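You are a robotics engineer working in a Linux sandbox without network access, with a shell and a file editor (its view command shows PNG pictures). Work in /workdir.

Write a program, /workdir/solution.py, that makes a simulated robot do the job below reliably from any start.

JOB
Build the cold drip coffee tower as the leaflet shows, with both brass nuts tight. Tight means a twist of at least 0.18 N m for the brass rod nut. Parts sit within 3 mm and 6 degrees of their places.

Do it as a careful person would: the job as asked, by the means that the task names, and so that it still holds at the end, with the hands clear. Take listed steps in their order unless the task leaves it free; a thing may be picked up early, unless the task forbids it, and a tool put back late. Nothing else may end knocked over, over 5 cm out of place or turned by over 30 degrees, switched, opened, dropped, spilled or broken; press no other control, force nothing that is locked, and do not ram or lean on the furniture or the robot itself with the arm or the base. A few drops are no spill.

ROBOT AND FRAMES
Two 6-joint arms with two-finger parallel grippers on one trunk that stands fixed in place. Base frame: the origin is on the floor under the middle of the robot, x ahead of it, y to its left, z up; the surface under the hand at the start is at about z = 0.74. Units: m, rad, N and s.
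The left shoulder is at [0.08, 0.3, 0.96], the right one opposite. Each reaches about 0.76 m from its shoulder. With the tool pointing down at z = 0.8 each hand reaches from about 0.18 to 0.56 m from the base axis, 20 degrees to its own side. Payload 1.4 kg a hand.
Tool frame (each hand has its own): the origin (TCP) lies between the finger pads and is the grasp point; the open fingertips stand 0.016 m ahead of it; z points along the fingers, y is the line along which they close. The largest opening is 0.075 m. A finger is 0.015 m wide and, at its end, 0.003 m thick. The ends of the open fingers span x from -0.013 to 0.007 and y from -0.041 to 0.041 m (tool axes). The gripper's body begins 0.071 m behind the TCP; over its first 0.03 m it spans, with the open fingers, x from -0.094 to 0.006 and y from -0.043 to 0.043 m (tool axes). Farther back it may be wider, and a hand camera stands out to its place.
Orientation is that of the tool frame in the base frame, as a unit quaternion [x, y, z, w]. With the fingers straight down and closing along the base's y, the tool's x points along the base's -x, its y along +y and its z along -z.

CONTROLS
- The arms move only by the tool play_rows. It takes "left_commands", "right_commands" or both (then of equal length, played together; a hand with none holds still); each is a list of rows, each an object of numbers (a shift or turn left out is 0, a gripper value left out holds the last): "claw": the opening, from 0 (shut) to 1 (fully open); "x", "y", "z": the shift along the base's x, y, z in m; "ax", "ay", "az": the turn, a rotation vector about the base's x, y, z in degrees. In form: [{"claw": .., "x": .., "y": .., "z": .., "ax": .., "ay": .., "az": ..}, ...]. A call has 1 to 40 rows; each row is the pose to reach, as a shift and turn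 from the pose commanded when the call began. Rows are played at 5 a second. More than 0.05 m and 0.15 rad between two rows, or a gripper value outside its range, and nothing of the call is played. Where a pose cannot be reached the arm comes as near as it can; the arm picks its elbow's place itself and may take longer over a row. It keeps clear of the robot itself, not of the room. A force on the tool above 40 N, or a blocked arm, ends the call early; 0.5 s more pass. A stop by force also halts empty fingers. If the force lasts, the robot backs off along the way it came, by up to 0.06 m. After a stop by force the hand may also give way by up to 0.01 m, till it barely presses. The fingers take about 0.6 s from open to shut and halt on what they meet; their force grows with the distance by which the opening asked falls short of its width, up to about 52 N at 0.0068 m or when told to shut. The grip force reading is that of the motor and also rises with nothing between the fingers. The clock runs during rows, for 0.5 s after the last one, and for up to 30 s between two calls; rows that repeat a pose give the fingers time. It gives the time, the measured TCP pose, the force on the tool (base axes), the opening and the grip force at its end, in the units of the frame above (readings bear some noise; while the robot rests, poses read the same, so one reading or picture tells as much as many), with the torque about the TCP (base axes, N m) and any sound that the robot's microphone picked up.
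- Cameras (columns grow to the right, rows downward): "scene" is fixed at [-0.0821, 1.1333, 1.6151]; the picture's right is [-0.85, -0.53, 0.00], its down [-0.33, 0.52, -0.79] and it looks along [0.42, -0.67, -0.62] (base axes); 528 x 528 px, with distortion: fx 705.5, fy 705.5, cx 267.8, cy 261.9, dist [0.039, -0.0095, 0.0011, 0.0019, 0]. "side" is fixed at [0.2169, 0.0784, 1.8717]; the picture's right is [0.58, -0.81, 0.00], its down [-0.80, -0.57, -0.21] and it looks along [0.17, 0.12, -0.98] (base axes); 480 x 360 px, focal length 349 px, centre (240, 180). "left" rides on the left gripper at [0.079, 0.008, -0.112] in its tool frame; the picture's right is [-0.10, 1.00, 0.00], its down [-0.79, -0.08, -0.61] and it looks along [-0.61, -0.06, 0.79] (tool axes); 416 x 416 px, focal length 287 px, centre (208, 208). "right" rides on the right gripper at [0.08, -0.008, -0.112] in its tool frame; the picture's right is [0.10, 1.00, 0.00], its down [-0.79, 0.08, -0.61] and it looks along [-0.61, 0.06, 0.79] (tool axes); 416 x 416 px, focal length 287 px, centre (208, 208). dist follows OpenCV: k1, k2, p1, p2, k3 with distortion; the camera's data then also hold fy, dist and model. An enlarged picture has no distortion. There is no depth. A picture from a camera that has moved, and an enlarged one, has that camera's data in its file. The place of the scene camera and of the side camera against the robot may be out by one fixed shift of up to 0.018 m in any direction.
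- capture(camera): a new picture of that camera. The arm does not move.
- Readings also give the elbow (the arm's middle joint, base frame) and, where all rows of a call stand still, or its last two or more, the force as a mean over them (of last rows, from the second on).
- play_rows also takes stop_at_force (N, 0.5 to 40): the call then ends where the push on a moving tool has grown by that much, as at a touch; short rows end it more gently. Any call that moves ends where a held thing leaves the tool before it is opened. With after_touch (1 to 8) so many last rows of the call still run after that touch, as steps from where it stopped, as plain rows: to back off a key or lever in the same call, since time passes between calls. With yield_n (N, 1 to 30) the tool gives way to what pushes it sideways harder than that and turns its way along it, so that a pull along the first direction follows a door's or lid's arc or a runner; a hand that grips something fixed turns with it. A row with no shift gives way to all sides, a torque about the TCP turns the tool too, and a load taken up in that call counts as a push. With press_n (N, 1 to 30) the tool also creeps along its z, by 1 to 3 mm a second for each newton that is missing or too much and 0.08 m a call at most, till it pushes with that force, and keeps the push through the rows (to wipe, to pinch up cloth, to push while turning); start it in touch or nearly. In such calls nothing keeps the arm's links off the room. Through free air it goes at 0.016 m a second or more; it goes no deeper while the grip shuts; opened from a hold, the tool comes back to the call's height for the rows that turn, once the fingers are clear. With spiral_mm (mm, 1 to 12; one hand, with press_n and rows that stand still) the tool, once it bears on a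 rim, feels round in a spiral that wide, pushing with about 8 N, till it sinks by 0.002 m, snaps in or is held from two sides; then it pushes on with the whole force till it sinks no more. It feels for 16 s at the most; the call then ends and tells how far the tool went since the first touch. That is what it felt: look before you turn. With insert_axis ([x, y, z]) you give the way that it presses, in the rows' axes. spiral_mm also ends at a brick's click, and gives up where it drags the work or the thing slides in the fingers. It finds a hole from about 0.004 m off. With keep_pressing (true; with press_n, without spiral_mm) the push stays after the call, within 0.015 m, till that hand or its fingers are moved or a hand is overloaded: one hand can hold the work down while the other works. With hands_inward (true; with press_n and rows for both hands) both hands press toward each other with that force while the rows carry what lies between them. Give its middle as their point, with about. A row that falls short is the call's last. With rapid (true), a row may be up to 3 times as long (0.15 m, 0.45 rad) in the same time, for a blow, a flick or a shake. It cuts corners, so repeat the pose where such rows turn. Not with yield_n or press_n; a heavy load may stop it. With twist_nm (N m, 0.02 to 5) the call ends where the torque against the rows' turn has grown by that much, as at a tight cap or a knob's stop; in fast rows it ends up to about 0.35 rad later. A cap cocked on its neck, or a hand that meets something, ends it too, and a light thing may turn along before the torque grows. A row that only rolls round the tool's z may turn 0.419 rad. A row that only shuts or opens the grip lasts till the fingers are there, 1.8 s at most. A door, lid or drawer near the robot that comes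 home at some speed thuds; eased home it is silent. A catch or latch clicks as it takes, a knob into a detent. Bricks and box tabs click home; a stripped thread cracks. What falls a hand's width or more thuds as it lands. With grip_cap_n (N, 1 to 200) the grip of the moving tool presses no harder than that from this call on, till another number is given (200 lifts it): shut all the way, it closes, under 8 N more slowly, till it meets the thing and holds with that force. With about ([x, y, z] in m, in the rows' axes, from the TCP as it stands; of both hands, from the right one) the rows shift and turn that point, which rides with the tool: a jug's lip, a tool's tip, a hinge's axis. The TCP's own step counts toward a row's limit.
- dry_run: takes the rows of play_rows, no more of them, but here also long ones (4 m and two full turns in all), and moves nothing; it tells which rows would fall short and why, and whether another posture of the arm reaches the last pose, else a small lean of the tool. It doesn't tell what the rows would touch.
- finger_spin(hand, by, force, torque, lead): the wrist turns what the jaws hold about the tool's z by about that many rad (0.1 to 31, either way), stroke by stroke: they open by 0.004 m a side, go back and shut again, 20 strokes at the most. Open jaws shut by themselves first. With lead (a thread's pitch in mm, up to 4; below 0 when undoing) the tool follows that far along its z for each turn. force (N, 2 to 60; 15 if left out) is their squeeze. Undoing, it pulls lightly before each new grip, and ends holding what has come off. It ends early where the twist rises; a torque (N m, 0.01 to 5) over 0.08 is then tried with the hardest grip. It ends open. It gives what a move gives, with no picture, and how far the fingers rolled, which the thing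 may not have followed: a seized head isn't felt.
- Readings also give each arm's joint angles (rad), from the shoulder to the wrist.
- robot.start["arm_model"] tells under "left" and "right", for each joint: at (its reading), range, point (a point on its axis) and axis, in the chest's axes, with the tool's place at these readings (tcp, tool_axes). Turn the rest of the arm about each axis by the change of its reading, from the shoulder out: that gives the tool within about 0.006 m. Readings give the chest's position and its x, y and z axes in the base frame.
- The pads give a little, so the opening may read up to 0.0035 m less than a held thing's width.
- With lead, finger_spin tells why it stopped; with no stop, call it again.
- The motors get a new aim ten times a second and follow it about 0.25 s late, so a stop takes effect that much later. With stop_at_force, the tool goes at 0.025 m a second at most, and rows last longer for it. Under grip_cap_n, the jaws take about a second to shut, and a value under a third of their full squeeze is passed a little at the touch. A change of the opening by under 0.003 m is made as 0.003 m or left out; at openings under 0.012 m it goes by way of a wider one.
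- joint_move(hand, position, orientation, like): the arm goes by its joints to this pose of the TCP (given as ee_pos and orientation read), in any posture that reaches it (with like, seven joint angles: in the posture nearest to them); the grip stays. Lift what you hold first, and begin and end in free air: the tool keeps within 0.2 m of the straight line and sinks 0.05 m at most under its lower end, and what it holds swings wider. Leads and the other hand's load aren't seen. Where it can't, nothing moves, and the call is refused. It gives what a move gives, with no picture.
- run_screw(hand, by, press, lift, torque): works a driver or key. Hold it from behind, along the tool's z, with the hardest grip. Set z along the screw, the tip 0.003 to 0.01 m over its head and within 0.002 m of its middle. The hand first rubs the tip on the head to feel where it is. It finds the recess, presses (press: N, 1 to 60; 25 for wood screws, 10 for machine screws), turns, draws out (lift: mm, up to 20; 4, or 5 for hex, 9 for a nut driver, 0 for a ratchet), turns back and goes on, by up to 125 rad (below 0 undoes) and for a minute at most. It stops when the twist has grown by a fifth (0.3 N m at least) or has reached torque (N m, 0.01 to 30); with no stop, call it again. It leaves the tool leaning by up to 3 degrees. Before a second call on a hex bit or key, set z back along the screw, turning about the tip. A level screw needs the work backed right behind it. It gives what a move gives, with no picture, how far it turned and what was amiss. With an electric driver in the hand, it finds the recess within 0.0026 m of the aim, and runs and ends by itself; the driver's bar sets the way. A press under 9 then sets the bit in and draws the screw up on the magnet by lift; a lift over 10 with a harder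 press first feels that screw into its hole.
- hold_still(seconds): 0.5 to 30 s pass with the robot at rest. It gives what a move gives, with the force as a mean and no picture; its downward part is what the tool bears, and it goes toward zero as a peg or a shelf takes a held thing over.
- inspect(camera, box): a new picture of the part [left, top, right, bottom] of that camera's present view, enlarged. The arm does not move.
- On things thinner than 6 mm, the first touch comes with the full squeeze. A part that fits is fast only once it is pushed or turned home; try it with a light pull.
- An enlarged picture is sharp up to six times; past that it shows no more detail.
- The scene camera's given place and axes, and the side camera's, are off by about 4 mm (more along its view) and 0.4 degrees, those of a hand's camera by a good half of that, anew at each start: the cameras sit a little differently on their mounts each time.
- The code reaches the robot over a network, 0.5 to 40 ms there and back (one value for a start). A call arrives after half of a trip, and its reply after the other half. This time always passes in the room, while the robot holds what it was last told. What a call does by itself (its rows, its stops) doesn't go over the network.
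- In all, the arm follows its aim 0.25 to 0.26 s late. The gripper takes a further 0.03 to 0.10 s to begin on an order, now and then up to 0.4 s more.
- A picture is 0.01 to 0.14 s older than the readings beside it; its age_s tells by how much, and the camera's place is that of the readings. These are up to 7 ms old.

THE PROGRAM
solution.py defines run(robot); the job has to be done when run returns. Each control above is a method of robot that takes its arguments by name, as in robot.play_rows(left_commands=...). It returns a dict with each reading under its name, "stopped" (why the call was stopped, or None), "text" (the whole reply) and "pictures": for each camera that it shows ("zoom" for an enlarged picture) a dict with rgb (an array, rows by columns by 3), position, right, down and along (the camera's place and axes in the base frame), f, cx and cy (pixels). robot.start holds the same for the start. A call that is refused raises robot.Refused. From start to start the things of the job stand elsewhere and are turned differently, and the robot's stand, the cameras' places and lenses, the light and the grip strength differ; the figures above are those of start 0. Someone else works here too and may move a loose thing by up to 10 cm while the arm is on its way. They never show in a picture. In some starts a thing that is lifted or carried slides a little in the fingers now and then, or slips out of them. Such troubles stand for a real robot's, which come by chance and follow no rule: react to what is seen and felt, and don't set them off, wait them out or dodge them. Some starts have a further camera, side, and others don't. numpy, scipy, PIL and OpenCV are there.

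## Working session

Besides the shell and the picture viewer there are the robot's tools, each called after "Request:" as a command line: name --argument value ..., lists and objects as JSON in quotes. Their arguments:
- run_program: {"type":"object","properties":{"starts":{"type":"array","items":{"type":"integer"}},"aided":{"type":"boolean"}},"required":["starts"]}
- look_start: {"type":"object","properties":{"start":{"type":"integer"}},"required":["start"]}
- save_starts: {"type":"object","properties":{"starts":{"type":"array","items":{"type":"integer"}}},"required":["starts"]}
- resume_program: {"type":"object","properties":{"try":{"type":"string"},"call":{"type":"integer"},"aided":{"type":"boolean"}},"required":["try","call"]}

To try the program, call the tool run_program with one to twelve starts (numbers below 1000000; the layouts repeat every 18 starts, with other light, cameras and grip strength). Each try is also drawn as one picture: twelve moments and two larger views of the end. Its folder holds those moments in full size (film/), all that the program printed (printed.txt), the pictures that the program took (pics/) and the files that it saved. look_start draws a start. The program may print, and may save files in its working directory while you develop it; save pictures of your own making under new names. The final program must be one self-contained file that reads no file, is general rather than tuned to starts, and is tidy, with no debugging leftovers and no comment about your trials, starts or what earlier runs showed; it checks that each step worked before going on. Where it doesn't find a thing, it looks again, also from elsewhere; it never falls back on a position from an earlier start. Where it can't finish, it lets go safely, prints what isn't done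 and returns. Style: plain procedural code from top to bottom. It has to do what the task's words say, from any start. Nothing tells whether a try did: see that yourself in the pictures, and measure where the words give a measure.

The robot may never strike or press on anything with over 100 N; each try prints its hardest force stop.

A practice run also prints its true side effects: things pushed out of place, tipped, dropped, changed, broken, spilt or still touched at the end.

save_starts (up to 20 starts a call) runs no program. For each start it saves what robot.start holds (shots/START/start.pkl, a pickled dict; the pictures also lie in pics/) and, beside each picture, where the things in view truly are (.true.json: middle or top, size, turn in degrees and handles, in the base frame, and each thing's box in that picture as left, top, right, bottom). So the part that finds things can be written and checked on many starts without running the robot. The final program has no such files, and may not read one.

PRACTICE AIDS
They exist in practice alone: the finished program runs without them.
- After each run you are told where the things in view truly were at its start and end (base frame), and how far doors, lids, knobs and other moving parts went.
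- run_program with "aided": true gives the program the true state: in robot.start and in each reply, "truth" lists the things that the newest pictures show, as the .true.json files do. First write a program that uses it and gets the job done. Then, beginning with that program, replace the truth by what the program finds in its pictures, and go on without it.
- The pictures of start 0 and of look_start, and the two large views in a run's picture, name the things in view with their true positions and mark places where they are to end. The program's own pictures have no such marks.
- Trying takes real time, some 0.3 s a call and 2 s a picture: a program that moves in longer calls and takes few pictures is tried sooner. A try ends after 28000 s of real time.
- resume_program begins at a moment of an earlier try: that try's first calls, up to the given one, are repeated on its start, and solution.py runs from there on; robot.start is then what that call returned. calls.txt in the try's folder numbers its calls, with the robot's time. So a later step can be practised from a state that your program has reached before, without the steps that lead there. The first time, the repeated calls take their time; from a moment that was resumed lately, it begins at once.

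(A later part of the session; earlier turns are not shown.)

```bash
cd /workdir && cat src/40_arm* src/45_body* src/50_motion*
```

```text
# ---------------------------------------------------------------- the arms' kinematics
# Angles: yaw, shoulder, elbow, wrist pitch, wrist swing, roll. "links" are where the links truly
# stand; the motors' readings differ from them by the gears' play and by calibrated offsets.

UPPER_ARM = 0.264
FOREARM = np.array([-0.06, 0.0, 0.245])
WRIST = 0.074
TOOL = np.array([0.044, 0.0, 0.1663])
CHAIN = ((2, (0.02, 0, 0)), (1, (0, 0, UPPER_ARM)), (1, FOREARM), (1, (0, 0, WRIST)), (0, (0, 0, 0)), (2, TOOL))
# The elbow is kept well short of straight, where the arm is too unsteady for fine work.
JOINT_LOW = np.array([-2.3, -1.45, 0.52, -1.49, -1.45, -2.0])
JOINT_HIGH = np.array([2.3, 2.0, 2.9, 1.52, 1.45, 2.0])
PLAY = np.array([4.7, 1.1, 0.6, 1.0, 2.7, 1.7]) * 1e-3
# How far a motor's aim has to lead its joint to overcome friction, turning up and turning down.
DRAG = np.array([[12, 25, 17, 23, 24, 21], [-12, -25, -24, -26, -23, -20]]) * 1e-3
# Likely sizes of the calibration's unknowns: joint offsets, twist of the arm's mount, shift of
# the hand, turn of its camera about the fingertips, sag of three joints per metre of lever.
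SPREAD = np.r_[0.02, 0.02, 0.02, 0.04, 0.04, 0.05, [0.005] * 3, 0.006, 0.02, 0.002,
               0.002, 0.002, 0.005, [0.004] * 3, 0.02, 0.03, 0.06]
ARMS = {}


def chain(angles):
    """The frames at the six joints' far ends, from the shoulder; the last is the tool's."""
    angles = np.asarray(angles)
    T, frames = np.eye(4), []
    for i, (axis, link) in enumerate(CHAIN):
        a, b = (axis + 1) % 3, (axis + 2) % 3
        step = np.zeros(angles.shape[:-1] + (4, 4))
        step[..., 3, 3] = step[..., axis, axis] = 1
        step[..., a, a] = step[..., b, b] = np.cos(angles[..., i])
        step[..., b, a] = np.sin(angles[..., i])
        step[..., a, b] = -step[..., b, a]
        step[..., :3, 3] = step[..., :3, :3] @ np.array(link, float)
        T = T @ step
        frames.append(T)
    return np.stack(frames, -3)


def jacobian(frames, point):
    """The twist of a point on the tool for a unit turn of each joint."""
    axes = np.array([frames[i, :3, axis] for i, (axis, _) in enumerate(CHAIN)])
    pivots = np.array([apply(frames[i], -np.array(link)) for i, (_, link) in enumerate(CHAIN)])
    return np.vstack([np.cross(axes, point - pivots).T, axes.T])


def solve_joints(hand, tools):
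    """Link angles for tool poses; for poses out of reach, they lie beyond the joints' ends."""
    T = inverse(ARMS[hand]["mount"]) @ tools @ inverse(ARMS[hand]["hand"])
    x, z = T[..., :3, 0], T[..., :3, 2]
    wrist = T[..., :3, 3] - T[..., :3, :3] @ TOOL
    yaw = np.arctan2(wrist[..., 1], wrist[..., 0])
    out = np.stack([np.cos(yaw), np.sin(yaw), 0 * yaw], -1)
    pitch = np.arctan2((z * out).sum(-1), z[..., 2]) % (2 * np.pi)
    swing = np.arcsin(np.clip((z * np.cross(out, UP)).sum(-1), -1, 1))
    swing_axis = out * np.cos(pitch)[..., None] - UP * np.sin(pitch)[..., None]
    roll = np.arctan2((np.cross(swing_axis, x) * z).sum(-1), (swing_axis * x).sum(-1))
    r = (wrist * out).sum(-1) - 0.02 - WRIST * np.sin(pitch)
    h = wrist[..., 2] - WRIST * np.cos(pitch)
    fore = np.linalg.norm(FOREARM)
    bend = np.arccos(np.clip((r * r + h * h - UPPER_ARM ** 2 - fore ** 2) / (2 * UPPER_ARM * fore), -1, 1))
    shoulder = np.arctan2(r, h) - np.arctan2(fore * np.sin(bend), UPPER_ARM + fore * np.cos(bend))
    elbow = bend - np.arctan2(FOREARM[0], FOREARM[2])
    return np.stack([yaw, shoulder, elbow, pitch - shoulder - elbow, swing, roll], -1)


def joint_room(hand, links):
    """How far the joints stay inside their ends; below 0, the posture is out of reach."""
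    motors = links - ARMS[hand]["calibration"][:6] * SPREAD[:6]
    return np.minimum(np.minimum(motors - JOINT_LOW, JOINT_HIGH - motors).min(-1), links[..., 2] - JOINT_LOW[2])


def levers(angles):
    """How far the hand's weight hangs out from the shoulder, elbow and wrist."""
    frames = chain(angles)
    return -jacobian(frames, apply(frames[5], [-0.044, 0, -0.15]))[2, 1:4]


def offsets(hand, angles):
    values = ARMS[hand]["calibration"] * SPREAD
    return values[:6] + np.r_[0, values[18:] * levers(angles), 0, 0]


def calibrate(hand, calibration):
    arm, values = ARMS[hand], calibration * SPREAD
    arm["calibration"] = calibration
    arm["mount"] = twisted(arm["given_mount"], values[6:12])
    arm["hand"] = pose(np.eye(3), values[12:15])
    arm["camera"] = pose(turn(values[15:18]), 0) @ arm["given_camera"]


def links_now(hand):
    return ARMS[hand]["gears"] + offsets(hand, ARMS[hand]["gears"])


def frames_at(hand, links):
    frames = ARMS[hand]["mount"] @ chain(links)
    frames[..., 5, :, :] = frames[..., 5, :, :] @ ARMS[hand]["hand"]
    return frames


def tool_now(hand):
    return frames_at(hand, links_now(hand))[5]


def camera_basis(hand, gears):
    """The hand camera's pose, and its twist for a unit change of each of the calibration's unknowns."""
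    frames = frames_at(hand, gears + offsets(hand, gears))
    camera = frames[5] @ ARMS[hand]["camera"]
    joints = jacobian(frames, camera[:3, 3])
    carriers = []
    for frame in (ARMS[hand]["mount"], frames[5]):
        carriers.append(np.kron(np.eye(2), frame[:3, :3]))
        carriers[-1][:3, 3:] = np.cross(frame[:3, :3].T, camera[:3, 3] - frame[:3, 3]).T
    return camera, np.hstack([joints, *carriers, joints[:, 1:4] * levers(gears)]) * SPREAD


def read_pose(reply, hand):
    return pose(Rotation.from_quat(reply[hand + "_orientation"]).as_matrix(), reply[hand + "_ee_pos"])


def read_motors(reply, hand):
    """The motors' angles, sharpened by the finer reading of the tool's position."""
    q, s = np.array(reply[hand + "_joint angles"]), -SIDE[hand]
    angles = np.array([s * q[0], q[1], q[3], q[4], s * (q[5] - np.pi / 2), s * q[6]])
    frames = ARMS[hand]["given_mount"] @ chain(angles)
    J = jacobian(frames, frames[5, :3, 3])[:3]
    return angles + J.T @ np.linalg.solve(J @ J.T + 0.02 * np.eye(3), reply[hand + "_ee_pos"] - frames[5, :3, 3])


def set_up_arm(start, hand):
    points = np.array(start["arm_model"][hand]["point"])
    shoulder = np.round(start["chest position"], 3) + [points[0, 0], points[0, 1], points[1, 2]]
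    ARMS[hand] = arm = {"given_mount": pose(np.eye(3), shoulder), "held": None, "opening": start[hand + "_opening"],
                        "given_camera": inverse(read_pose(start, hand)) @ lens_of(start["pictures"][hand])["T"],
                        "drag": DRAG.copy(), "anchored": False, "reading": list(start[hand + "_joint angles"])}
    arm["gears"] = arm["aim"] = read_motors(start, hand)
    calibrate(hand, np.zeros(len(SPREAD)))


# ---------------------------------------------------------------- the room that an arm takes up

# A finger's cross-sections in mm: z, x from, x to, thickness.
FINGER = np.array([(-72, -95, 8, 24), (-60, -95, 8, 24), (-50, -58, 7, 24), (-10, -25, 6, 6.5), (3, -16, 6, 4.5),
                   (16, -3, 6, 2.4)])


def balls(a, b, radius):
    count = int(np.linalg.norm(np.subtract(b, a)) / max(1.3 * radius, 5)) + 2
    return np.c_[np.linspace(a, b, count), np.full(count, radius)] * MM


def finger_balls(side, levels):
    rows = []
    for z in levels:
        low, high, radius = (np.interp(z, FINGER[:, 0], column) for column in FINGER.T[1:] * [[1], [1], [0.5]])
        rows.append(balls((low + radius, side * radius, z), (high - radius, side * radius, z), radius))
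    return np.vstack(rows)


# Convex pieces: the frame that carries each, the side to which it opens, and its balls.
BODY = [(1, 0, balls((0, 0, -190), (0, 0, 0), 42)),
        (2, 0, balls((60, 0, -245), (0, 0, -215), 50)),
        (2, 0, balls((0, 0, -215), (0, 0, 0), 40)),
        (3, 0, np.vstack([balls((0, 0, -74), (-50, 0, -20), 42), balls((0, 0, 0), (-55, 0, 0), 40)])),
        (5, 0, balls((-44, 0, -170), (-44, 0, -115), 34)),
        (5, 0, balls((-20, 0, -126), (80, 0, -123), 10)),
        (5, 0, balls((85, -8, -122), (85, 8, -122), 16)),
        (5, 0, np.vstack([balls((-80, y, -85), (-9, y, -85), 15) for y in (-31, -11, 11, 31)]
                         + [balls((x, -41, -70), (x, 41, -70), 8) for x in (-87, -1)]))]
BODY += [(5, side, finger_balls(side, levels))
         for levels in ((-60, -50, -38, -28, -20, -14, -10), (-10, -5, 0, 4, 8, 12, 14.7)) for side in (1, -1)]
BODY_RADII = np.concatenate([piece[:, 3] for _, _, piece in BODY])


def body_at(hand, links, opening):
    """The centres of the balls, piece by piece."""
    frames = frames_at(hand, links)
    return [apply_each(frames[..., frame, :, :], piece[:, :3] + [0, side * opening / 2, 0])
            for frame, side, piece in BODY]


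def room_around(centres, radii, things):
    """For each set of balls, its least distance from the things, up to 4 cm."""
    least = np.full(centres.shape[:-2], 0.04)
    flat = centres.reshape(-1, 3)
    flat = flat[flat[:, 2] < TABLE + 0.4]
    for thing in things:
        if (np.abs(flat[:, :2] - thing["T"][:2, 3]).max(1) < SHAPES[thing["kind"]]["radius"] + 0.09).any():
            least = np.minimum(least, gap(thing, centres, radii).min(-1))
    return least


def clearance(hand, links, opening, things):
    """For each posture, how near the arm comes to the things, the trunk or the table.
    Fingertips are meant to go near the table, so their height counts tenfold."""
    centres = np.concatenate(body_at(hand, links, opening), -2)
    height = (centres[..., 2] - BODY_RADII - TABLE) * np.where(BODY_RADII < 6 * MM, 10, 1)
    return np.minimum(height.min(-1), room_around(centres, BODY_RADII, things + [TRUNK]))


def arms_apart(hand, links, other_links):
    large = BODY_RADII > 11.5 * MM
    own, other = (np.concatenate(body_at(h, q, 0.075), -2)[..., large, :]
                  for h, q in ((hand, links), (OTHER[hand], other_links)))
    squares = (own ** 2).sum(-1)[..., None] + (other ** 2).sum(-1) - 2 * own @ other.T
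    return (np.sqrt(np.abs(squares)) - BODY_RADII[large] - BODY_RADII[large, None]).min((-1, -2))


def travel_clearance(hand, links):
    """The clearance of an arm under way, with its load, also from the other arm."""
    arm = ARMS[hand]
    things = without(THINGS, arm["held"])
    tools = frames_at(hand, links)[..., 5, :, :]
    least = np.minimum(clearance(hand, links, arm["opening"], things), tools[..., 2, 3] - TABLE - 0.016)
    if arm["held"]:
        points = SHAPES[arm["held"]["kind"]]["points"]
        load = apply_each(tools @ arm["grip"], points[RANDOM.integers(len(points), size=100)])
        least = np.minimum(least, np.minimum(room_around(load, 0.0, things + [TRUNK]), load[..., 2].min(-1) - TABLE))
    return np.minimum(least, arms_apart(hand, links, links_now(OTHER[hand])))


def joint_path(corners, step):
    """Postures along straight legs in joint space, so near that nothing moves much over step between two."""
    lengths = np.r_[0, np.cumsum(np.linalg.norm(np.diff(corners, axis=0) * [0.6, 0.6, 0.4, 0.3, 0.25, 0.15], axis=1))]
    at = np.linspace(0, lengths[-1], int(lengths[-1] / step) + 2)
    return np.column_stack([np.interp(at, lengths, column) for column in np.transpose(corners)])


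def plan_path(hand, goal):
    """The corners of a short way to a posture that keeps clear of everything, or None."""
    ends = np.array([links_now(hand), goal])
    end_room, end_points = travel_clearance(hand, ends), frames_at(hand, ends)[:, 5, :3, 3]
    stops = best_stops = ends + (ends[::-1] - ends) / 4
    passable, best_cost = None, np.inf
    for attempt in range(400):
        if attempt > 20 and attempt % 3:
            stops = best_stops + RANDOM.normal(0, 0.12, (2, 6)) * RANDOM.uniform(0, 1.3, (2, 1)) ** 2
        elif attempt:
            detour = RANDOM.uniform([-0.2, -1, -0.4, -0.7, -0.2, -0.2], [0.2, 0, 0.9, 0.5, 0.2, 0.2], (2, 6))
            stops = ends + (ends[::-1] - ends) * RANDOM.uniform(0, 0.7, (2, 1)) ** 2 + detour * min(1.3, 0.2 + attempt / 30)
        way = np.vstack([ends[0], stops.clip(JOINT_LOW + 0.08, JOINT_HIGH - 0.08), goal])
        for step in (0.04, 0.012):
            path = joint_path(way, step)
            away = np.linalg.norm(frames_at(hand, path)[:, 5, None, :3, 3] - end_points, axis=2)
            wanted = np.minimum(0.03, (end_room - 0.003 - 0.2 * np.abs(end_room) + 0.15 * away).min(1))
            shortfall = np.maximum(wanted - travel_clearance(hand, path), 0)
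            cost = step * (shortfall + 0.0005).sum()
            if cost > best_cost:
                break
        else:
            best_stops, best_cost = way[1:3], cost
            if (shortfall <= 0.6 * wanted.clip(0)).all():
                passable, worst = way, shortfall.max()
        if passable is not None and worst <= attempt * 0.1 * MM:
            break
    return passable


def in_the_way(hand, links, eyes, points):
    """Whether the arm, fingers aside, comes between an eye and a point."""
    large = BODY_RADII > 13 * MM
    centres = np.concatenate(body_at(hand, links, 0.0), -2)[..., large, :] - points[..., None, :]
    sight = (eyes - points)[..., None, :]
    along = np.clip((centres * sight).sum(-1) / (sight ** 2).sum(-1), 0, 1)
    return (np.linalg.norm(centres - along[..., None] * sight, axis=-1) < BODY_RADII[large] + 0.02).any(-1)


# ---------------------------------------------------------------- moving an arm

FULL_OPENING = 0.075
SHOULDER = np.eye(6)[1]
MOST_LAG = 0.048
REST = np.array([[-6, -14, 2, 4, -9, -8], [6, 14, 6, 6, 9, 8]]) * 1e-3


def take_readings(reply):
    for hand, arm in ARMS.items():
        motors = read_motors(reply, hand)
        arm["gears"] = motors - PLAY * np.clip((arm["aim"] - motors) / 0.012, -1, 1)
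        arm["opening"], arm["reading"] = reply[hand + "_opening"], list(reply[hand + "_joint angles"])
        if arm["held"]:
            arm["held"]["T"] = tool_now(hand) @ arm["grip"]


def anchor_aim(robot, hand):
    """Rows count from the commanded pose; a joint move on the spot makes that pose known."""
    arm = ARMS[hand]
    tool = arm["given_mount"] @ chain(arm["aim"])[5]
    try:
        take_readings(robot.joint_move(hand=hand, position=tool[:3, 3].tolist(), like=arm["reading"],
                                       orientation=Rotation.from_matrix(tool[:3, :3]).as_quat().tolist()))
        arm["anchored"] = True
    except robot.Refused:
        arm["anchored"] = False


def play(robot, hand, aims, opening=None, **options):
    """Plays the motors' aims as rows. Tells whether they all ran."""
    arm = ARMS[hand]
    steps = [arm["aim"]]
    for aim in np.clip(aims, JOINT_LOW - 0.01, JOINT_HIGH + 0.01):
        jump = twist_between(chain(steps[-1])[5], chain(aim)[5])
        count = int(max(np.linalg.norm(jump[:3]) / 0.046, np.linalg.norm(jump[3:]) / 0.128)) + 1
        steps += list(np.linspace(steps[-1], aim, count + 1)[1:])
    claw = {} if opening is None else {"claw": float(np.clip(opening / FULL_OPENING, 0, 1))}
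    while len(steps) > 1:
        tools = chain(steps[:41])[:, 5]
        twists = np.array([twist_between(tools[0], tool) for tool in tools[1:]])
        twists = twists[np.maximum.accumulate(np.linalg.norm(twists[:, 3:], axis=1)) < 1.8] / [1, 1, 1, DEG, DEG, DEG]
        rows = [dict(zip(("x", "y", "z", "ax", "ay", "az"), twist), **claw) for twist in twists.tolist()]
        reply = robot.play_rows(**{hand + "_commands": rows}, **options)
        steps = steps[len(rows):]
        cut_short = reply["stopped"] or "short by" in reply["text"]
        arm["aim"] = read_motors(reply, hand) if cut_short else steps[0]
        take_readings(reply)
        if cut_short:
            arm["anchored"] = False
            return False
    return True


def resting(lead):
    """The motors' leads eased so far into the joints' friction that no jolt or light touch moves them."""
    return np.clip(lead, *REST)


def follow(robot, hand, path, opening=None, free=True):
    """Takes the links along a path, each motor's aim leading its joint by that joint's drag.
    In free air, the lag that is left at the end tells the drag anew."""
    arm = ARMS[hand]
    anchor = links_now(hand)
    lead = resting(arm["aim"] - arm["gears"])
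    zero = arm["gears"] - anchor + offsets(hand, anchor)
    way, aims = np.zeros(6), []
    for links in path:
        moves = np.abs(links - anchor) > 0.0008
        way = np.where(moves, np.sign(links - anchor), way)
        anchor = np.where(moves, links, anchor)
        lead = np.select([way > 0, way < 0], arm["drag"], lead)
        aims.append(zero + anchor - offsets(hand, anchor) + lead)
    done = play(robot, hand, aims + [aims[-1], aims[-1], aims[-1] - lead + resting(lead)], opening)
    if done and free:
        lag = np.clip((aims[-1] - arm["gears"]) / DRAG, 0.1, 2.0) * DRAG
        arm["drag"] = np.where([way > 0, way < 0], lag, arm["drag"])
    return done


def eased(length):
    """Marks from 0 to length, at most 1 apart and closer at both ends."""
    count = int(length) + 4
    speeds = np.minimum(1, np.minimum(np.arange(1, count + 1) / 2.5, np.arange(count, 0, -1) ** 1.5 / 8))
    return np.cumsum(speeds) / speeds.sum() * length


def travel(robot, hand, goal, opening=None):
    """Goes to a posture by a way that keeps clear of everything. Tells whether it got there."""
    if not ARMS[hand]["anchored"]:
        anchor_aim(robot, hand)
    corners = plan_path(hand, goal) if joint_room(hand, goal) > 0 else None
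    if corners is None:
        return False
    path = joint_path(corners, 0.008)
    tools = frames_at(hand, path)[:, 5]
    steps = np.array([twist_between(a, b) for a, b in zip(tools, tools[1:])])
    rows = np.r_[0, np.cumsum((np.linalg.norm(steps.reshape(-1, 2, 3), axis=2) / [0.04, 0.115]).max(1))]
    ARMS[hand]["drag"] = DRAG.copy()
    return follow(robot, hand, np.column_stack([np.interp(eased(rows[-1]), rows, q) for q in path.T]), opening)


def glide(robot, hand, target, step=0.015, free=True):
    """Takes the tool along a straight line to a pose, or as far as the joints reach."""
    start = tool_now(hand)
    twist = twist_between(start, target)
    count = int(max(np.linalg.norm(twist[:3]) / step, np.linalg.norm(twist[3:]) / 0.08)) + 1
    path = solve_joints(hand, np.array([twisted(start, twist * (k + 1) / count) for k in range(count)]))
    reached = np.minimum.accumulate(joint_room(hand, path)) > min(0, joint_room(hand, links_now(hand))) - 0.02
    return reached[0] and follow(robot, hand, path[reached], free=free) and reached[-1]


def sunk(hand, links, point, z):
    """The posture in which the shoulder alone has brought a point on the tool to the height z."""
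    for _ in range(2):
        frames = frames_at(hand, links)
        place = apply(frames[5], point)
        links = links + SHOULDER * (z - place[2]) / jacobian(frames, place)[2, 1]
    return links


def course(hand, mark, goal):
    """The arm's frames after a dip to the goal's height, and by what twist a mark on the tool would miss the goal."""
    frames = frames_at(hand, sunk(hand, links_now(hand), mark[:3, 3], goal[2, 3]))
    return frames, twist_between(frames[5] @ mark, goal)


def poise(robot, hand, mark, goal, height, tolerance):
    """Brings a mark on the tool about so high over its goal that a dip would take it there.
    The last millimetres across are made by the wrist alone, which has the least friction."""
    point = mark[:3, 3]
    start = frames_at(hand, sunk(hand, solve_joints(hand, goal @ inverse(mark)), point, goal[2, 3] + height))[5]
    weights = np.array([1, 1, 1, 0.02, 0.02, 0.06])
    for attempt in range(20):
        links = links_now(hand)
        frames, miss = course(hand, mark, goal)
        excess = apply(tool_now(hand), point)[2] - goal[2, 3] - height
        distance = np.linalg.norm(miss * [1, 1, 0, 0.25, 0.25, 0.1])
        if excess < -0.6 * height and distance < 0.02:
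            done = follow(robot, hand, [sunk(hand, links, point, goal[2, 3] + height)], free=excess > -height)
        elif excess > 6 * MM or distance > (5 + attempt / 3) * MM:
            done = glide(robot, hand, start)
        else:
            J = jacobian(frames, apply(frames[5], point))[:, [1, 3, 4, 5]] * weights[:, None]
            step = np.linalg.solve(J.T @ J + 0.0005 * np.eye(4), J.T @ (miss * weights))
            if np.linalg.norm(J @ step) < tolerance * (1 + attempt / 12):
                return True
            step[np.linalg.norm(J * step, axis=0) < 0.5 * tolerance] = 0
            done = follow(robot, hand, [links + np.r_[0, 0, 0, step[1:]]])
        if not done:
            break
    return False


def dip(robot, hand, point, z, slack=0.8 * MM):
    """Sinks a point on the tool to the height z by the shoulder alone, while friction holds the
    other joints. It ends at a touch of a few newtons. Tells whether it got there."""
    arm = ARMS[hand]
    before = arm["gears"]
    for _ in range(8):
        lag = arm["aim"][1] - arm["gears"][1]
        touches = lag > MOST_LAG - 0.004 or (before - arm["gears"])[2:4].sum() > 0.01
        if touches or apply(tool_now(hand), point)[2] < z + slack:
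            break
        rest = (sunk(hand, links_now(hand), point, z) - links_now(hand))[1]
        first = max(lag, 0.7 * DRAG[0, 1])
        leads = np.linspace(first, min(first + max(rest, 0.005), MOST_LAG), 2 + int(min(rest, 0.03) / 0.008))
        if not play(robot, hand, [arm["aim"] + SHOULDER * (lead - lag) for lead in (*leads, leads[-1])]):
            break
    return apply(tool_now(hand), point)[2] < z + slack


def set_opening(robot, hand, opening, force=200):
    return play(robot, hand, [ARMS[hand]["aim"]] * 2, opening, grip_cap_n=force)
```

```bash
cd /workdir && cat src/60_survey* src/65_watch*
```

```text
# ---------------------------------------------------------------- finding the things

FIXED_CAMERAS = {}
HAND_LENSES = {}
SEARCH_ORDER = ("leaflet", "base", "yoke", "yoke", "long", "long", "short", "short", "lid", "mat", "spreader",
                "valve", "flask", "beaker", "cup", "nut", "nut", "sieve")
SEARCH_YAWS = {"leaflet": range(-48, 49, 4), "base": range(0, 180, 8), "yoke": range(0, 180, 10)}
TABLE_MIDDLE, TABLE_REACH = np.array([0.55, 0.0, TABLE]), 0.85
# Postures of the left arm, high over everything, from which its camera sweeps its half of the table.
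OVERLOOKS = np.array([(1.0, -0.3, 1.8, 1.4, 0.4, 1.5), (0.4, 0.5, 0.9, 1.4, 0.3, 1.1), (-0.7, 0.0, 1.6, 1.2, -0.3, 1.5),
                      (-0.3, -0.2, 1.8, 1.35, 0.0, 0.0), (-0.8, -0.3, 1.8, 1.4, -0.1, -1.2),
                      (-0.3, 0.3, 1.2, 1.3, -0.3, -1.5), (0.8, 0.1, 1.6, 1.2, 0.5, -1.4), (0.7, -0.2, 1.8, 1.35, 0.0, 0.0)])


def lens_now(camera):
    if camera in FIXED_CAMERAS:
        return FIXED_CAMERAS[camera]
    return dict(HAND_LENSES[camera], T=tool_now(camera) @ ARMS[camera]["camera"])


def hide_arms(view):
    """Takes the arms out of a view's clear part. Round the fingers, what is plainly too bright or colourful stays."""
    fingers = dict(view, clear=np.ones_like(view["clear"]))
    for hand in HANDS:
        for centres, (_, side, piece) in zip(body_at(hand, links_now(hand), ARMS[hand]["opening"]), BODY):
            cover(fingers if side else view, centres, piece[:, 3] * 1.15 + (1 if hand == view["camera"] else 2) * MM)
    if "maps" in view:
        plain = (view["rgb"].max(2) > 130) | (sum(view["maps"][m] for m in (WOOD, CORK, BRASS, BLUE)) > 0.6)
        view["clear"] &= fingers["clear"] | cv2.erode(plain.astype(np.uint8), np.ones((5, 5)))
    return view


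def park(robot, hand, points=TABLE_MIDDLE + grid(0.5, 0.05) * [0.5, 1, 0]):
    """Folds an arm away at its side, where it hides the fewest of the points from the fixed cameras."""
    postures = np.array([(yaw * SIDE[hand], -0.45, 1.95, 1.4, 0, 0) for yaw in (1.3, 0.7, 1.9)])
    hidden = sum(in_the_way(hand, postures[:, None], lens["T"][:3, 3], points).mean(1) for lens in FIXED_CAMERAS.values())
    goal = postures[np.argmin(hidden + np.array([0, 0.02, 0.05]))]
    return np.abs(links_now(hand) - goal).max() < 0.2 or travel(robot, hand, goal)


def take_view(robot, camera, centre=None, radius=0.0):
    """A new view of a camera, or an enlarged one of a ball round centre."""
    lens = lens_now(camera)
    share = 1.0
    if centre is not None:
        share = 2 * radius * lens["f"] / np.linalg.norm(centre - lens["T"][:3, 3]) / lens["size"].min()
    if share > 0.8 and camera in HANDS:
        picture = robot.capture(camera=camera)["pictures"][camera]
    else:
        half = lens["size"] * np.clip(share, 1 / 6, 0.8) / 2
        middle = np.clip(project(lens, centre), half, lens["size"] - half)
        box = np.r_[middle - half, middle + half].round().astype(int).tolist()
        picture = robot.inspect(camera=camera, box=box)["pictures"]["zoom"]
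    view = dict(make_view(picture, camera), T=lens["T"].copy())
    if camera in HANDS:
        view["gears"] = ARMS[camera]["gears"]
    return hide_arms(view)


def take_mosaic(robot, camera):
    """A fixed camera's whole view, three times as sharp."""
    w, h = (FIXED_CAMERAS[camera]["size"] // 3).tolist()
    tiles = [robot.inspect(camera=camera, box=[w * i, h * j, w * (i + 1), h * (j + 1)])["pictures"]["zoom"]
             for j in range(3) for i in range(3)]
    view = make_view(join_tiles(tiles, robot.start["pictures"][camera], 3), camera)
    return hide_arms(dict(view, T=FIXED_CAMERAS[camera]["T"].copy()))


def likely_places(view, kind, centre, reach):
    """Patch by patch of the table, where a view looks most like a thing of this kind, and how much."""
    form = SHAPES[kind]
    step = max(2.5 * MM, form["radius"] / 22)
    shifts, patch = grid(17 * step, step), grid(15 * step + min(form["radius"], 0.03), step)
    shifts = shifts[np.abs(shifts).max(1) < 12.5 * step]
    found = []
    for spot in centre + grid(reach + 8 * step, 24 * step):
        pixels = project(view, spot + form["pieces"][0].mean(0) + patch)[None]
        clear = sample(view["clear"], pixels)
        own, table = ((sample(view["maps"][m], pixels) * clear > 0.4).sum() for m in (form["material"][0], TABLETOP))
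        if own > 5 and table > 0.15 * len(patch):
            for yaw in SEARCH_YAWS.get(kind, [0]):
                thing = {"kind": kind, "T": upright(*spot, yaw * DEG)}
                scores = contrast(view, outline(view, thing), shifts, step)
                found.append((scores.max(), shifted(thing["T"], shifts[scores.argmax()])))
    return found


def least_support(thing):
    return 0.33 if is_vessel(thing) else 0.5 if thing["kind"] == "base" else 0.57


def hunt(views, kind, centre=TABLE_MIDDLE, reach=TABLE_REACH):
    """Seeks a thing that stands on the table, in what the known things leave of the views."""
    views = [dict(view, clear=view["clear"].copy()) for view in views]
    for view in views:
        for thing in surroundings():
            for piece in SHAPES[thing["kind"]]["pieces"]:
                cover(view, apply(thing["T"], piece[::3]), 0.8 * MM)
    places = [place for view in views for place in likely_places(view, kind, centre, reach)]
    best, best_share, tried = None, 0.0, []
    for score, T in sorted(places, key=lambda place: -place[0])[:60]:
        thing = {"kind": kind, "T": T, "seat": np.eye(4)} if kind == "base" else {"kind": kind, "T": T}
        if score < 0.1 or len(tried) > 4 or any(np.linalg.norm(T[:3, 3] - p) < 0.02 for p in tried) \
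                or room_around(apply(T, SHAPES[kind]["points"]), 0.0, THINGS) < -4 * MM:
            continue
        tried.append(T[:3, 3])
        size = max(1.0, SHAPES[kind]["radius"] / 0.07)
        fit(views, [thing], [on_table(thing, 10 * size)], np.array([4, 3, 2, 1.5]) * size)
        share, visible = support(views, thing, within=1.2 * size)
        if share * min(1, visible / 0.7) > max(best_share, least_support(thing)):
            best, best_share = thing, share * min(1, visible / 0.7)
    return best


def on_table(thing, shift):
    return loosen(thing, (shift, shift, 0), (0, 0, shift * (thing["kind"] in SEARCH_YAWS)))


def missing_kinds():
    kinds = list(SEARCH_ORDER)
    for thing in THINGS:
        kinds.remove(thing["kind"])
    return kinds


def hunt_missing(views):
    for kind in missing_kinds():
        thing = hunt(views, kind)
        if thing:
            THINGS.append(thing)


def landmarks():
    return [thing for thing in THINGS if thing["kind"] != "leaflet"]


def loose_parts():
    return [thing for thing in landmarks() if "seat" not in thing]


def the(kind):
    return next(thing for thing in THINGS if thing["kind"] == kind)


def surroundings():
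    return THINGS + [TRUNK]


def register(view):
    """Turns and shifts one view onto the known things. Tells whether it then suits them."""
    before = view["T"]
    aim_view(view, landmarks(), *((10, (-6, -3, 0, 3, 6)) if view["camera"] in HANDS else (4, (0,))))
    fit([view], landmarks(), [loosen(view, 15, 2)], (10, 8, 6, 4, 3), surroundings())
    supports = [(thing, *support([view], thing, surroundings(), 2.5)) for thing in landmarks()]
    suits = [share > least_support(thing) + 0.1 for thing, share, visible in supports if visible > 0.5]
    if sum(suits) < max(3, 0.7 * len(suits)):
        view["T"] = before
        return False
    return True


def adjust_all(views, reaches):
    """Fits the things' places, the fixed cameras and both arms' calibrations to all views at once."""
    loose = [on_table(thing, 40) for thing in landmarks()]
    for view in views:
        if view["camera"] in HANDS:
            hand = view["camera"]
            camera, basis = camera_basis(hand, view["gears"])
            loose.append(dict(loosen(view, 0.6, 0.12, (hand, ARMS[hand]["calibration"], basis)), home=camera))
        else:
            loose.append(loosen(view, 20, 1))
    changes = fit(views, landmarks(), loose, reaches, surroundings())
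    for hand, change in changes.items():
        calibrate(hand, ARMS[hand]["calibration"] + change)


def vantage(hand, target, azimuth, elevation):
    """A free posture in which the hand's camera looks at the target, as nearly as may be from these angles."""
    angles = RANDOM.uniform([-2.4, 0.25], [2.4, 1.3], (1200, 2))
    sight = np.array([-np.sin(20 * DEG), 0, np.cos(20 * DEG)])
    tools = np.array([tool_pose(target, a, 70 * DEG - e)
                      @ pose(np.eye(3), -ARMS[hand]["camera"][:3, 3] - sight * RANDOM.uniform(0.24, 0.42))
                      for a, e in angles])
    links, eyes = solve_joints(hand, tools), (tools @ ARMS[hand]["camera"])[:, :3, 3]
    good = (joint_room(hand, links) > 0.1) & ~in_the_way(OTHER[hand], links_now(OTHER[hand]), eyes, target)
    for thing in without(surroundings(), *landmarks()):
        good &= ~crossed(thing, target, eyes, np.full(len(tools), -1))
    good[good] = (travel_clearance(hand, links[good]) > 0.035) & (arms_apart(hand, links[good], links_now(OTHER[hand])) > 0.1)
    if not good.any():
        return None
    hiding = sum(in_the_way(hand, links[good], lens["T"][:3, 3], target) for lens in FIXED_CAMERAS.values())
    return links[good][(np.linalg.norm(wrap(angles[good] - [azimuth, elevation]), axis=1) + 0.4 * hiding).argmin()]


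def look_at(robot, hand, target, azimuth, elevation):
    goal = vantage(hand, target, azimuth, elevation)
    return goal is not None and travel(robot, hand, goal, None if ARMS[hand]["held"] else FULL_OPENING)


def bearing(hand, point):
    return np.arctan2(*(point - ARMS[hand]["mount"][:3, 3])[1::-1])


def sweep(robot, hand):
    """Views of the hand's half of the table; they also show where its fingertips are."""
    shots = []
    for posture in OVERLOOKS * [SIDE[hand], 1, 1, 1, SIDE[hand], SIDE[hand]]:
        if travel(robot, hand, posture, FULL_OPENING):
            shots.append((robot.capture(camera=hand)["pictures"][hand], ARMS[hand]["gears"]))
    park(robot, hand)
    TABLE_TINT[hand] = table_tint(np.hstack([picture["rgb"] for picture, _ in shots]))
    arm, tips = ARMS[hand], {"kind": "fingertips", "T": np.eye(4)}
    views = [dict(make_view(picture, hand), gears=gears, T=arm["given_camera"]) for picture, gears in shots]
    fit(views, [tips], [loosen(tips, 3)], (6, 6, 4, 3, 2, 1.5))
    arm["given_camera"] = inverse(tips["T"]) @ arm["given_camera"]
    calibrate(hand, arm["calibration"])
    return [dict(hide_arms(dict(view, T=lens_now(hand)["T"])), T=camera_basis(hand, view["gears"])[0]) for view in views]


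def take_stock(views):
    """Seeks the missing things, and anew those that the views don't bear out well."""
    for thing in landmarks():
        share, visible = support(views, thing, surroundings())
        if share < least_support(thing) + 0.12 or visible < 0.5:
            THINGS[:] = without(THINGS, thing)
    for leaflet in without(THINGS, *landmarks()):
        fit(views, [leaflet], [on_table(leaflet, 40)], (25, 12, 6), surroundings())
        if support(views, leaflet, surroundings(), 5)[0] < least_support(leaflet):
            THINGS[:] = landmarks()
    hunt_missing(views)


def piece_together(views):
    """Starts from the first view that shows enough things, and adds the views that suit what is known.
    Returns those views."""
    for first in views:
        THINGS.clear()
        hunt_missing([first])
        if len(landmarks()) > 5:
            break
    placed = [first]
    for _ in range(3):
        placed += [view for view in without(views, *placed) if register(view)]
        adjust_all(placed, (4, 3, 2))
        for view in without(views, *placed):
            if view["camera"] in HANDS:
                view["T"] = camera_basis(view["camera"], view["gears"])[0]
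                if sum(other["camera"] == view["camera"] for other in placed) > 2:
                    placed.append(view)
        adjust_all(placed, (4, 2))
        take_stock(placed)
        if len(placed) == len(views):
            break
    return placed


def survey(robot):
    """Finds all things and calibrates the arms and cameras on them. Tells whether nothing is missing."""
    for camera, picture in robot.start["pictures"].items():
        if camera in HANDS:
            HAND_LENSES[camera] = lens_of(picture)
            set_up_arm(robot.start, camera)
        else:
            FIXED_CAMERAS[camera], TABLE_TINT[camera] = lens_of(picture), table_tint(picture["rgb"])
    for hand in HANDS:
        park(robot, hand)
    views = [take_mosaic(robot, camera) for camera in sorted(FIXED_CAMERAS)] + sweep(robot, "left") + sweep(robot, "right")
    views = piece_together(views)
    for attempt in range(3):
        for hand in HANDS:
            outermost = max(landmarks(), key=lambda thing: thing["T"][:2, 3] @ [1, SIDE[hand]])
            targets = [middle_of(thing) for thing in [outermost] + [t for t in THINGS if t["kind"] == "base"] * 2]
            if attempt:
                targets = [np.array([x, y * SIDE[hand], TABLE]) for x in (0.35, 0.65) for y in (0.1, 0.35, 0.6)]
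            for target, aside in zip(targets, (0.0, -0.8, 0.8) * 2):
                if look_at(robot, hand, target, bearing(hand, target) + aside * (-1) ** attempt, 0.4 + 0.3 * attempt):
                    views.append(take_view(robot, hand))
                    fit(views[-1:], landmarks(), [loosen(views[-1], 3, 0.5)], (8, 5, 3), surroundings())
            park(robot, hand)
        adjust_all(views, (2, 1.5, 1.5))
        take_stock(views)
        if not missing_kinds():
            break
    known = {view["camera"]: dict(FIXED_CAMERAS[view["camera"]], T=view["T"]) for view in views if "gears" not in view}
    FIXED_CAMERAS.clear()
    FIXED_CAMERAS.update(known)
    return not missing_kinds()


# ---------------------------------------------------------------- keeping track of the parts

def can_see(camera, thing):
    lens = lens_now(camera)
    view = hide_arms(dict(lens, camera=camera, clear=np.ones(lens["size"][::-1], np.uint8)))
    points = outline(view, thing, surroundings())[0]
    return len(points) > 0 and sample(view["clear"], project(view, points)[None]).sum() > 15


def watch(robot, thing, centre, radius):
    """Views of a ball round centre, from every camera that has some of the thing in sight."""
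    return [take_view(robot, camera, centre, radius) for camera in (*HANDS, *FIXED_CAMERAS) if can_see(camera, thing)]


def tower():
    return [thing for thing in THINGS if "seat" in thing]


def loosen_tower(shift):
    """Lets the base slide on the table by about so many mm, with what sits on it."""
    base, loose = the("base")["T"], []
    for thing in tower():
        thing["T"] = base @ thing["seat"]
        basis = np.eye(6)[:, [0, 1, 5]]
        basis[:3, 2] = np.cross(UP, thing["T"][:3, 3] - base[:3, 3])
        play_in_seat = (0.5, 0.5, 0) if thing["kind"] != "base" else 0
        loose.append(loosen(thing, play_in_seat, 0, ("tower", np.zeros(3), basis * [MM, MM, 0.6 * DEG] * shift)))
    return loose


def refit(views, thing, freedom, slide=0.2):
    """Fits a thing anew, and the tower, which may have slid by some mm, while the other things
    steady the views. Tells from how many sides the thing is then plainly seen: 0, 1 or 2."""
    loose = [loosen(view, *((1.5, 0.2) if view["camera"] in HANDS else (0.3, 0))) for view in views]
    fit(views, landmarks(), loose + loosen_tower(slide) + [freedom], (6, 4, 2.5, 1.5, 1.5), surroundings())
    sights = []
    for view in views:
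        share, visible = support([view], thing, surroundings())
        if share > least_support(thing) + 0.05 and visible * min(1, pixels_per_mm(view, thing)) > 0.13:
            sights.append(unit(middle_of(thing) - view["T"][:3, 3]))
    if any(np.linalg.norm(np.cross(a, b)) > 0.4 for a in sights for b in sights):
        return 2
    return int(support(views, thing, surroundings())[0] > least_support(thing))


def in_the_air(thing, shift=3, lean=3):
    return loosen(thing, shift, (lean, lean, lean * (thing["kind"] in SEARCH_YAWS)))


def arm_error(views, hand, point):
    """By how much the hand truly stands off its reckoned place, near a point."""
    for view in views:
        if view["camera"] == hand:
            return apply(view["T"] @ inverse(lens_now(hand)["T"]), point) - point
    return np.zeros(3)


def find_again(views, part, reach):
    """Seeks a part on the table round its last place."""
    THINGS[:] = without(THINGS, part)
    found = hunt(views, part["kind"], np.r_[part["T"][:2, 3], TABLE], reach)
    part.update(found or {})
    THINGS.append(part)
    return found is not None


def notice_moves(views, centre):
    """Follows loose parts near centre that someone has moved."""
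    for part in [t for t in loose_parts() if np.linalg.norm(t["T"][:3, 3] - centre) < 0.25]:
        share, visible = support(views, part, surroundings(), 3)
        if visible > 0.5 and share < least_support(part):
            find_again(views, part, 0.12)


def search_for(robot, part):
    """Looks for a lost part with all cameras, and then from other places."""
    centre = np.r_[part["T"][:2, 3], TABLE]
    views = [take_view(robot, camera, centre, 0.2) for camera in (*HANDS, *FIXED_CAMERAS)]
    if find_again(views, part, 0.15):
        return True
    for hand in HANDS:
        park(robot, hand)
    views = [take_mosaic(robot, camera) for camera in FIXED_CAMERAS]
    for hand in sorted(HANDS, key=lambda h: -SIDE[h] * centre[1]):
        if find_again(views, part, 2 * TABLE_REACH):
            return True
        for aside in (-0.9, 0.0, 0.9):
            if look_at(robot, hand, centre, bearing(hand, centre) + aside, 1.0):
                views.append(take_view(robot, hand))
        park(robot, hand)
    return find_again(views, part, 2 * TABLE_REACH)
```

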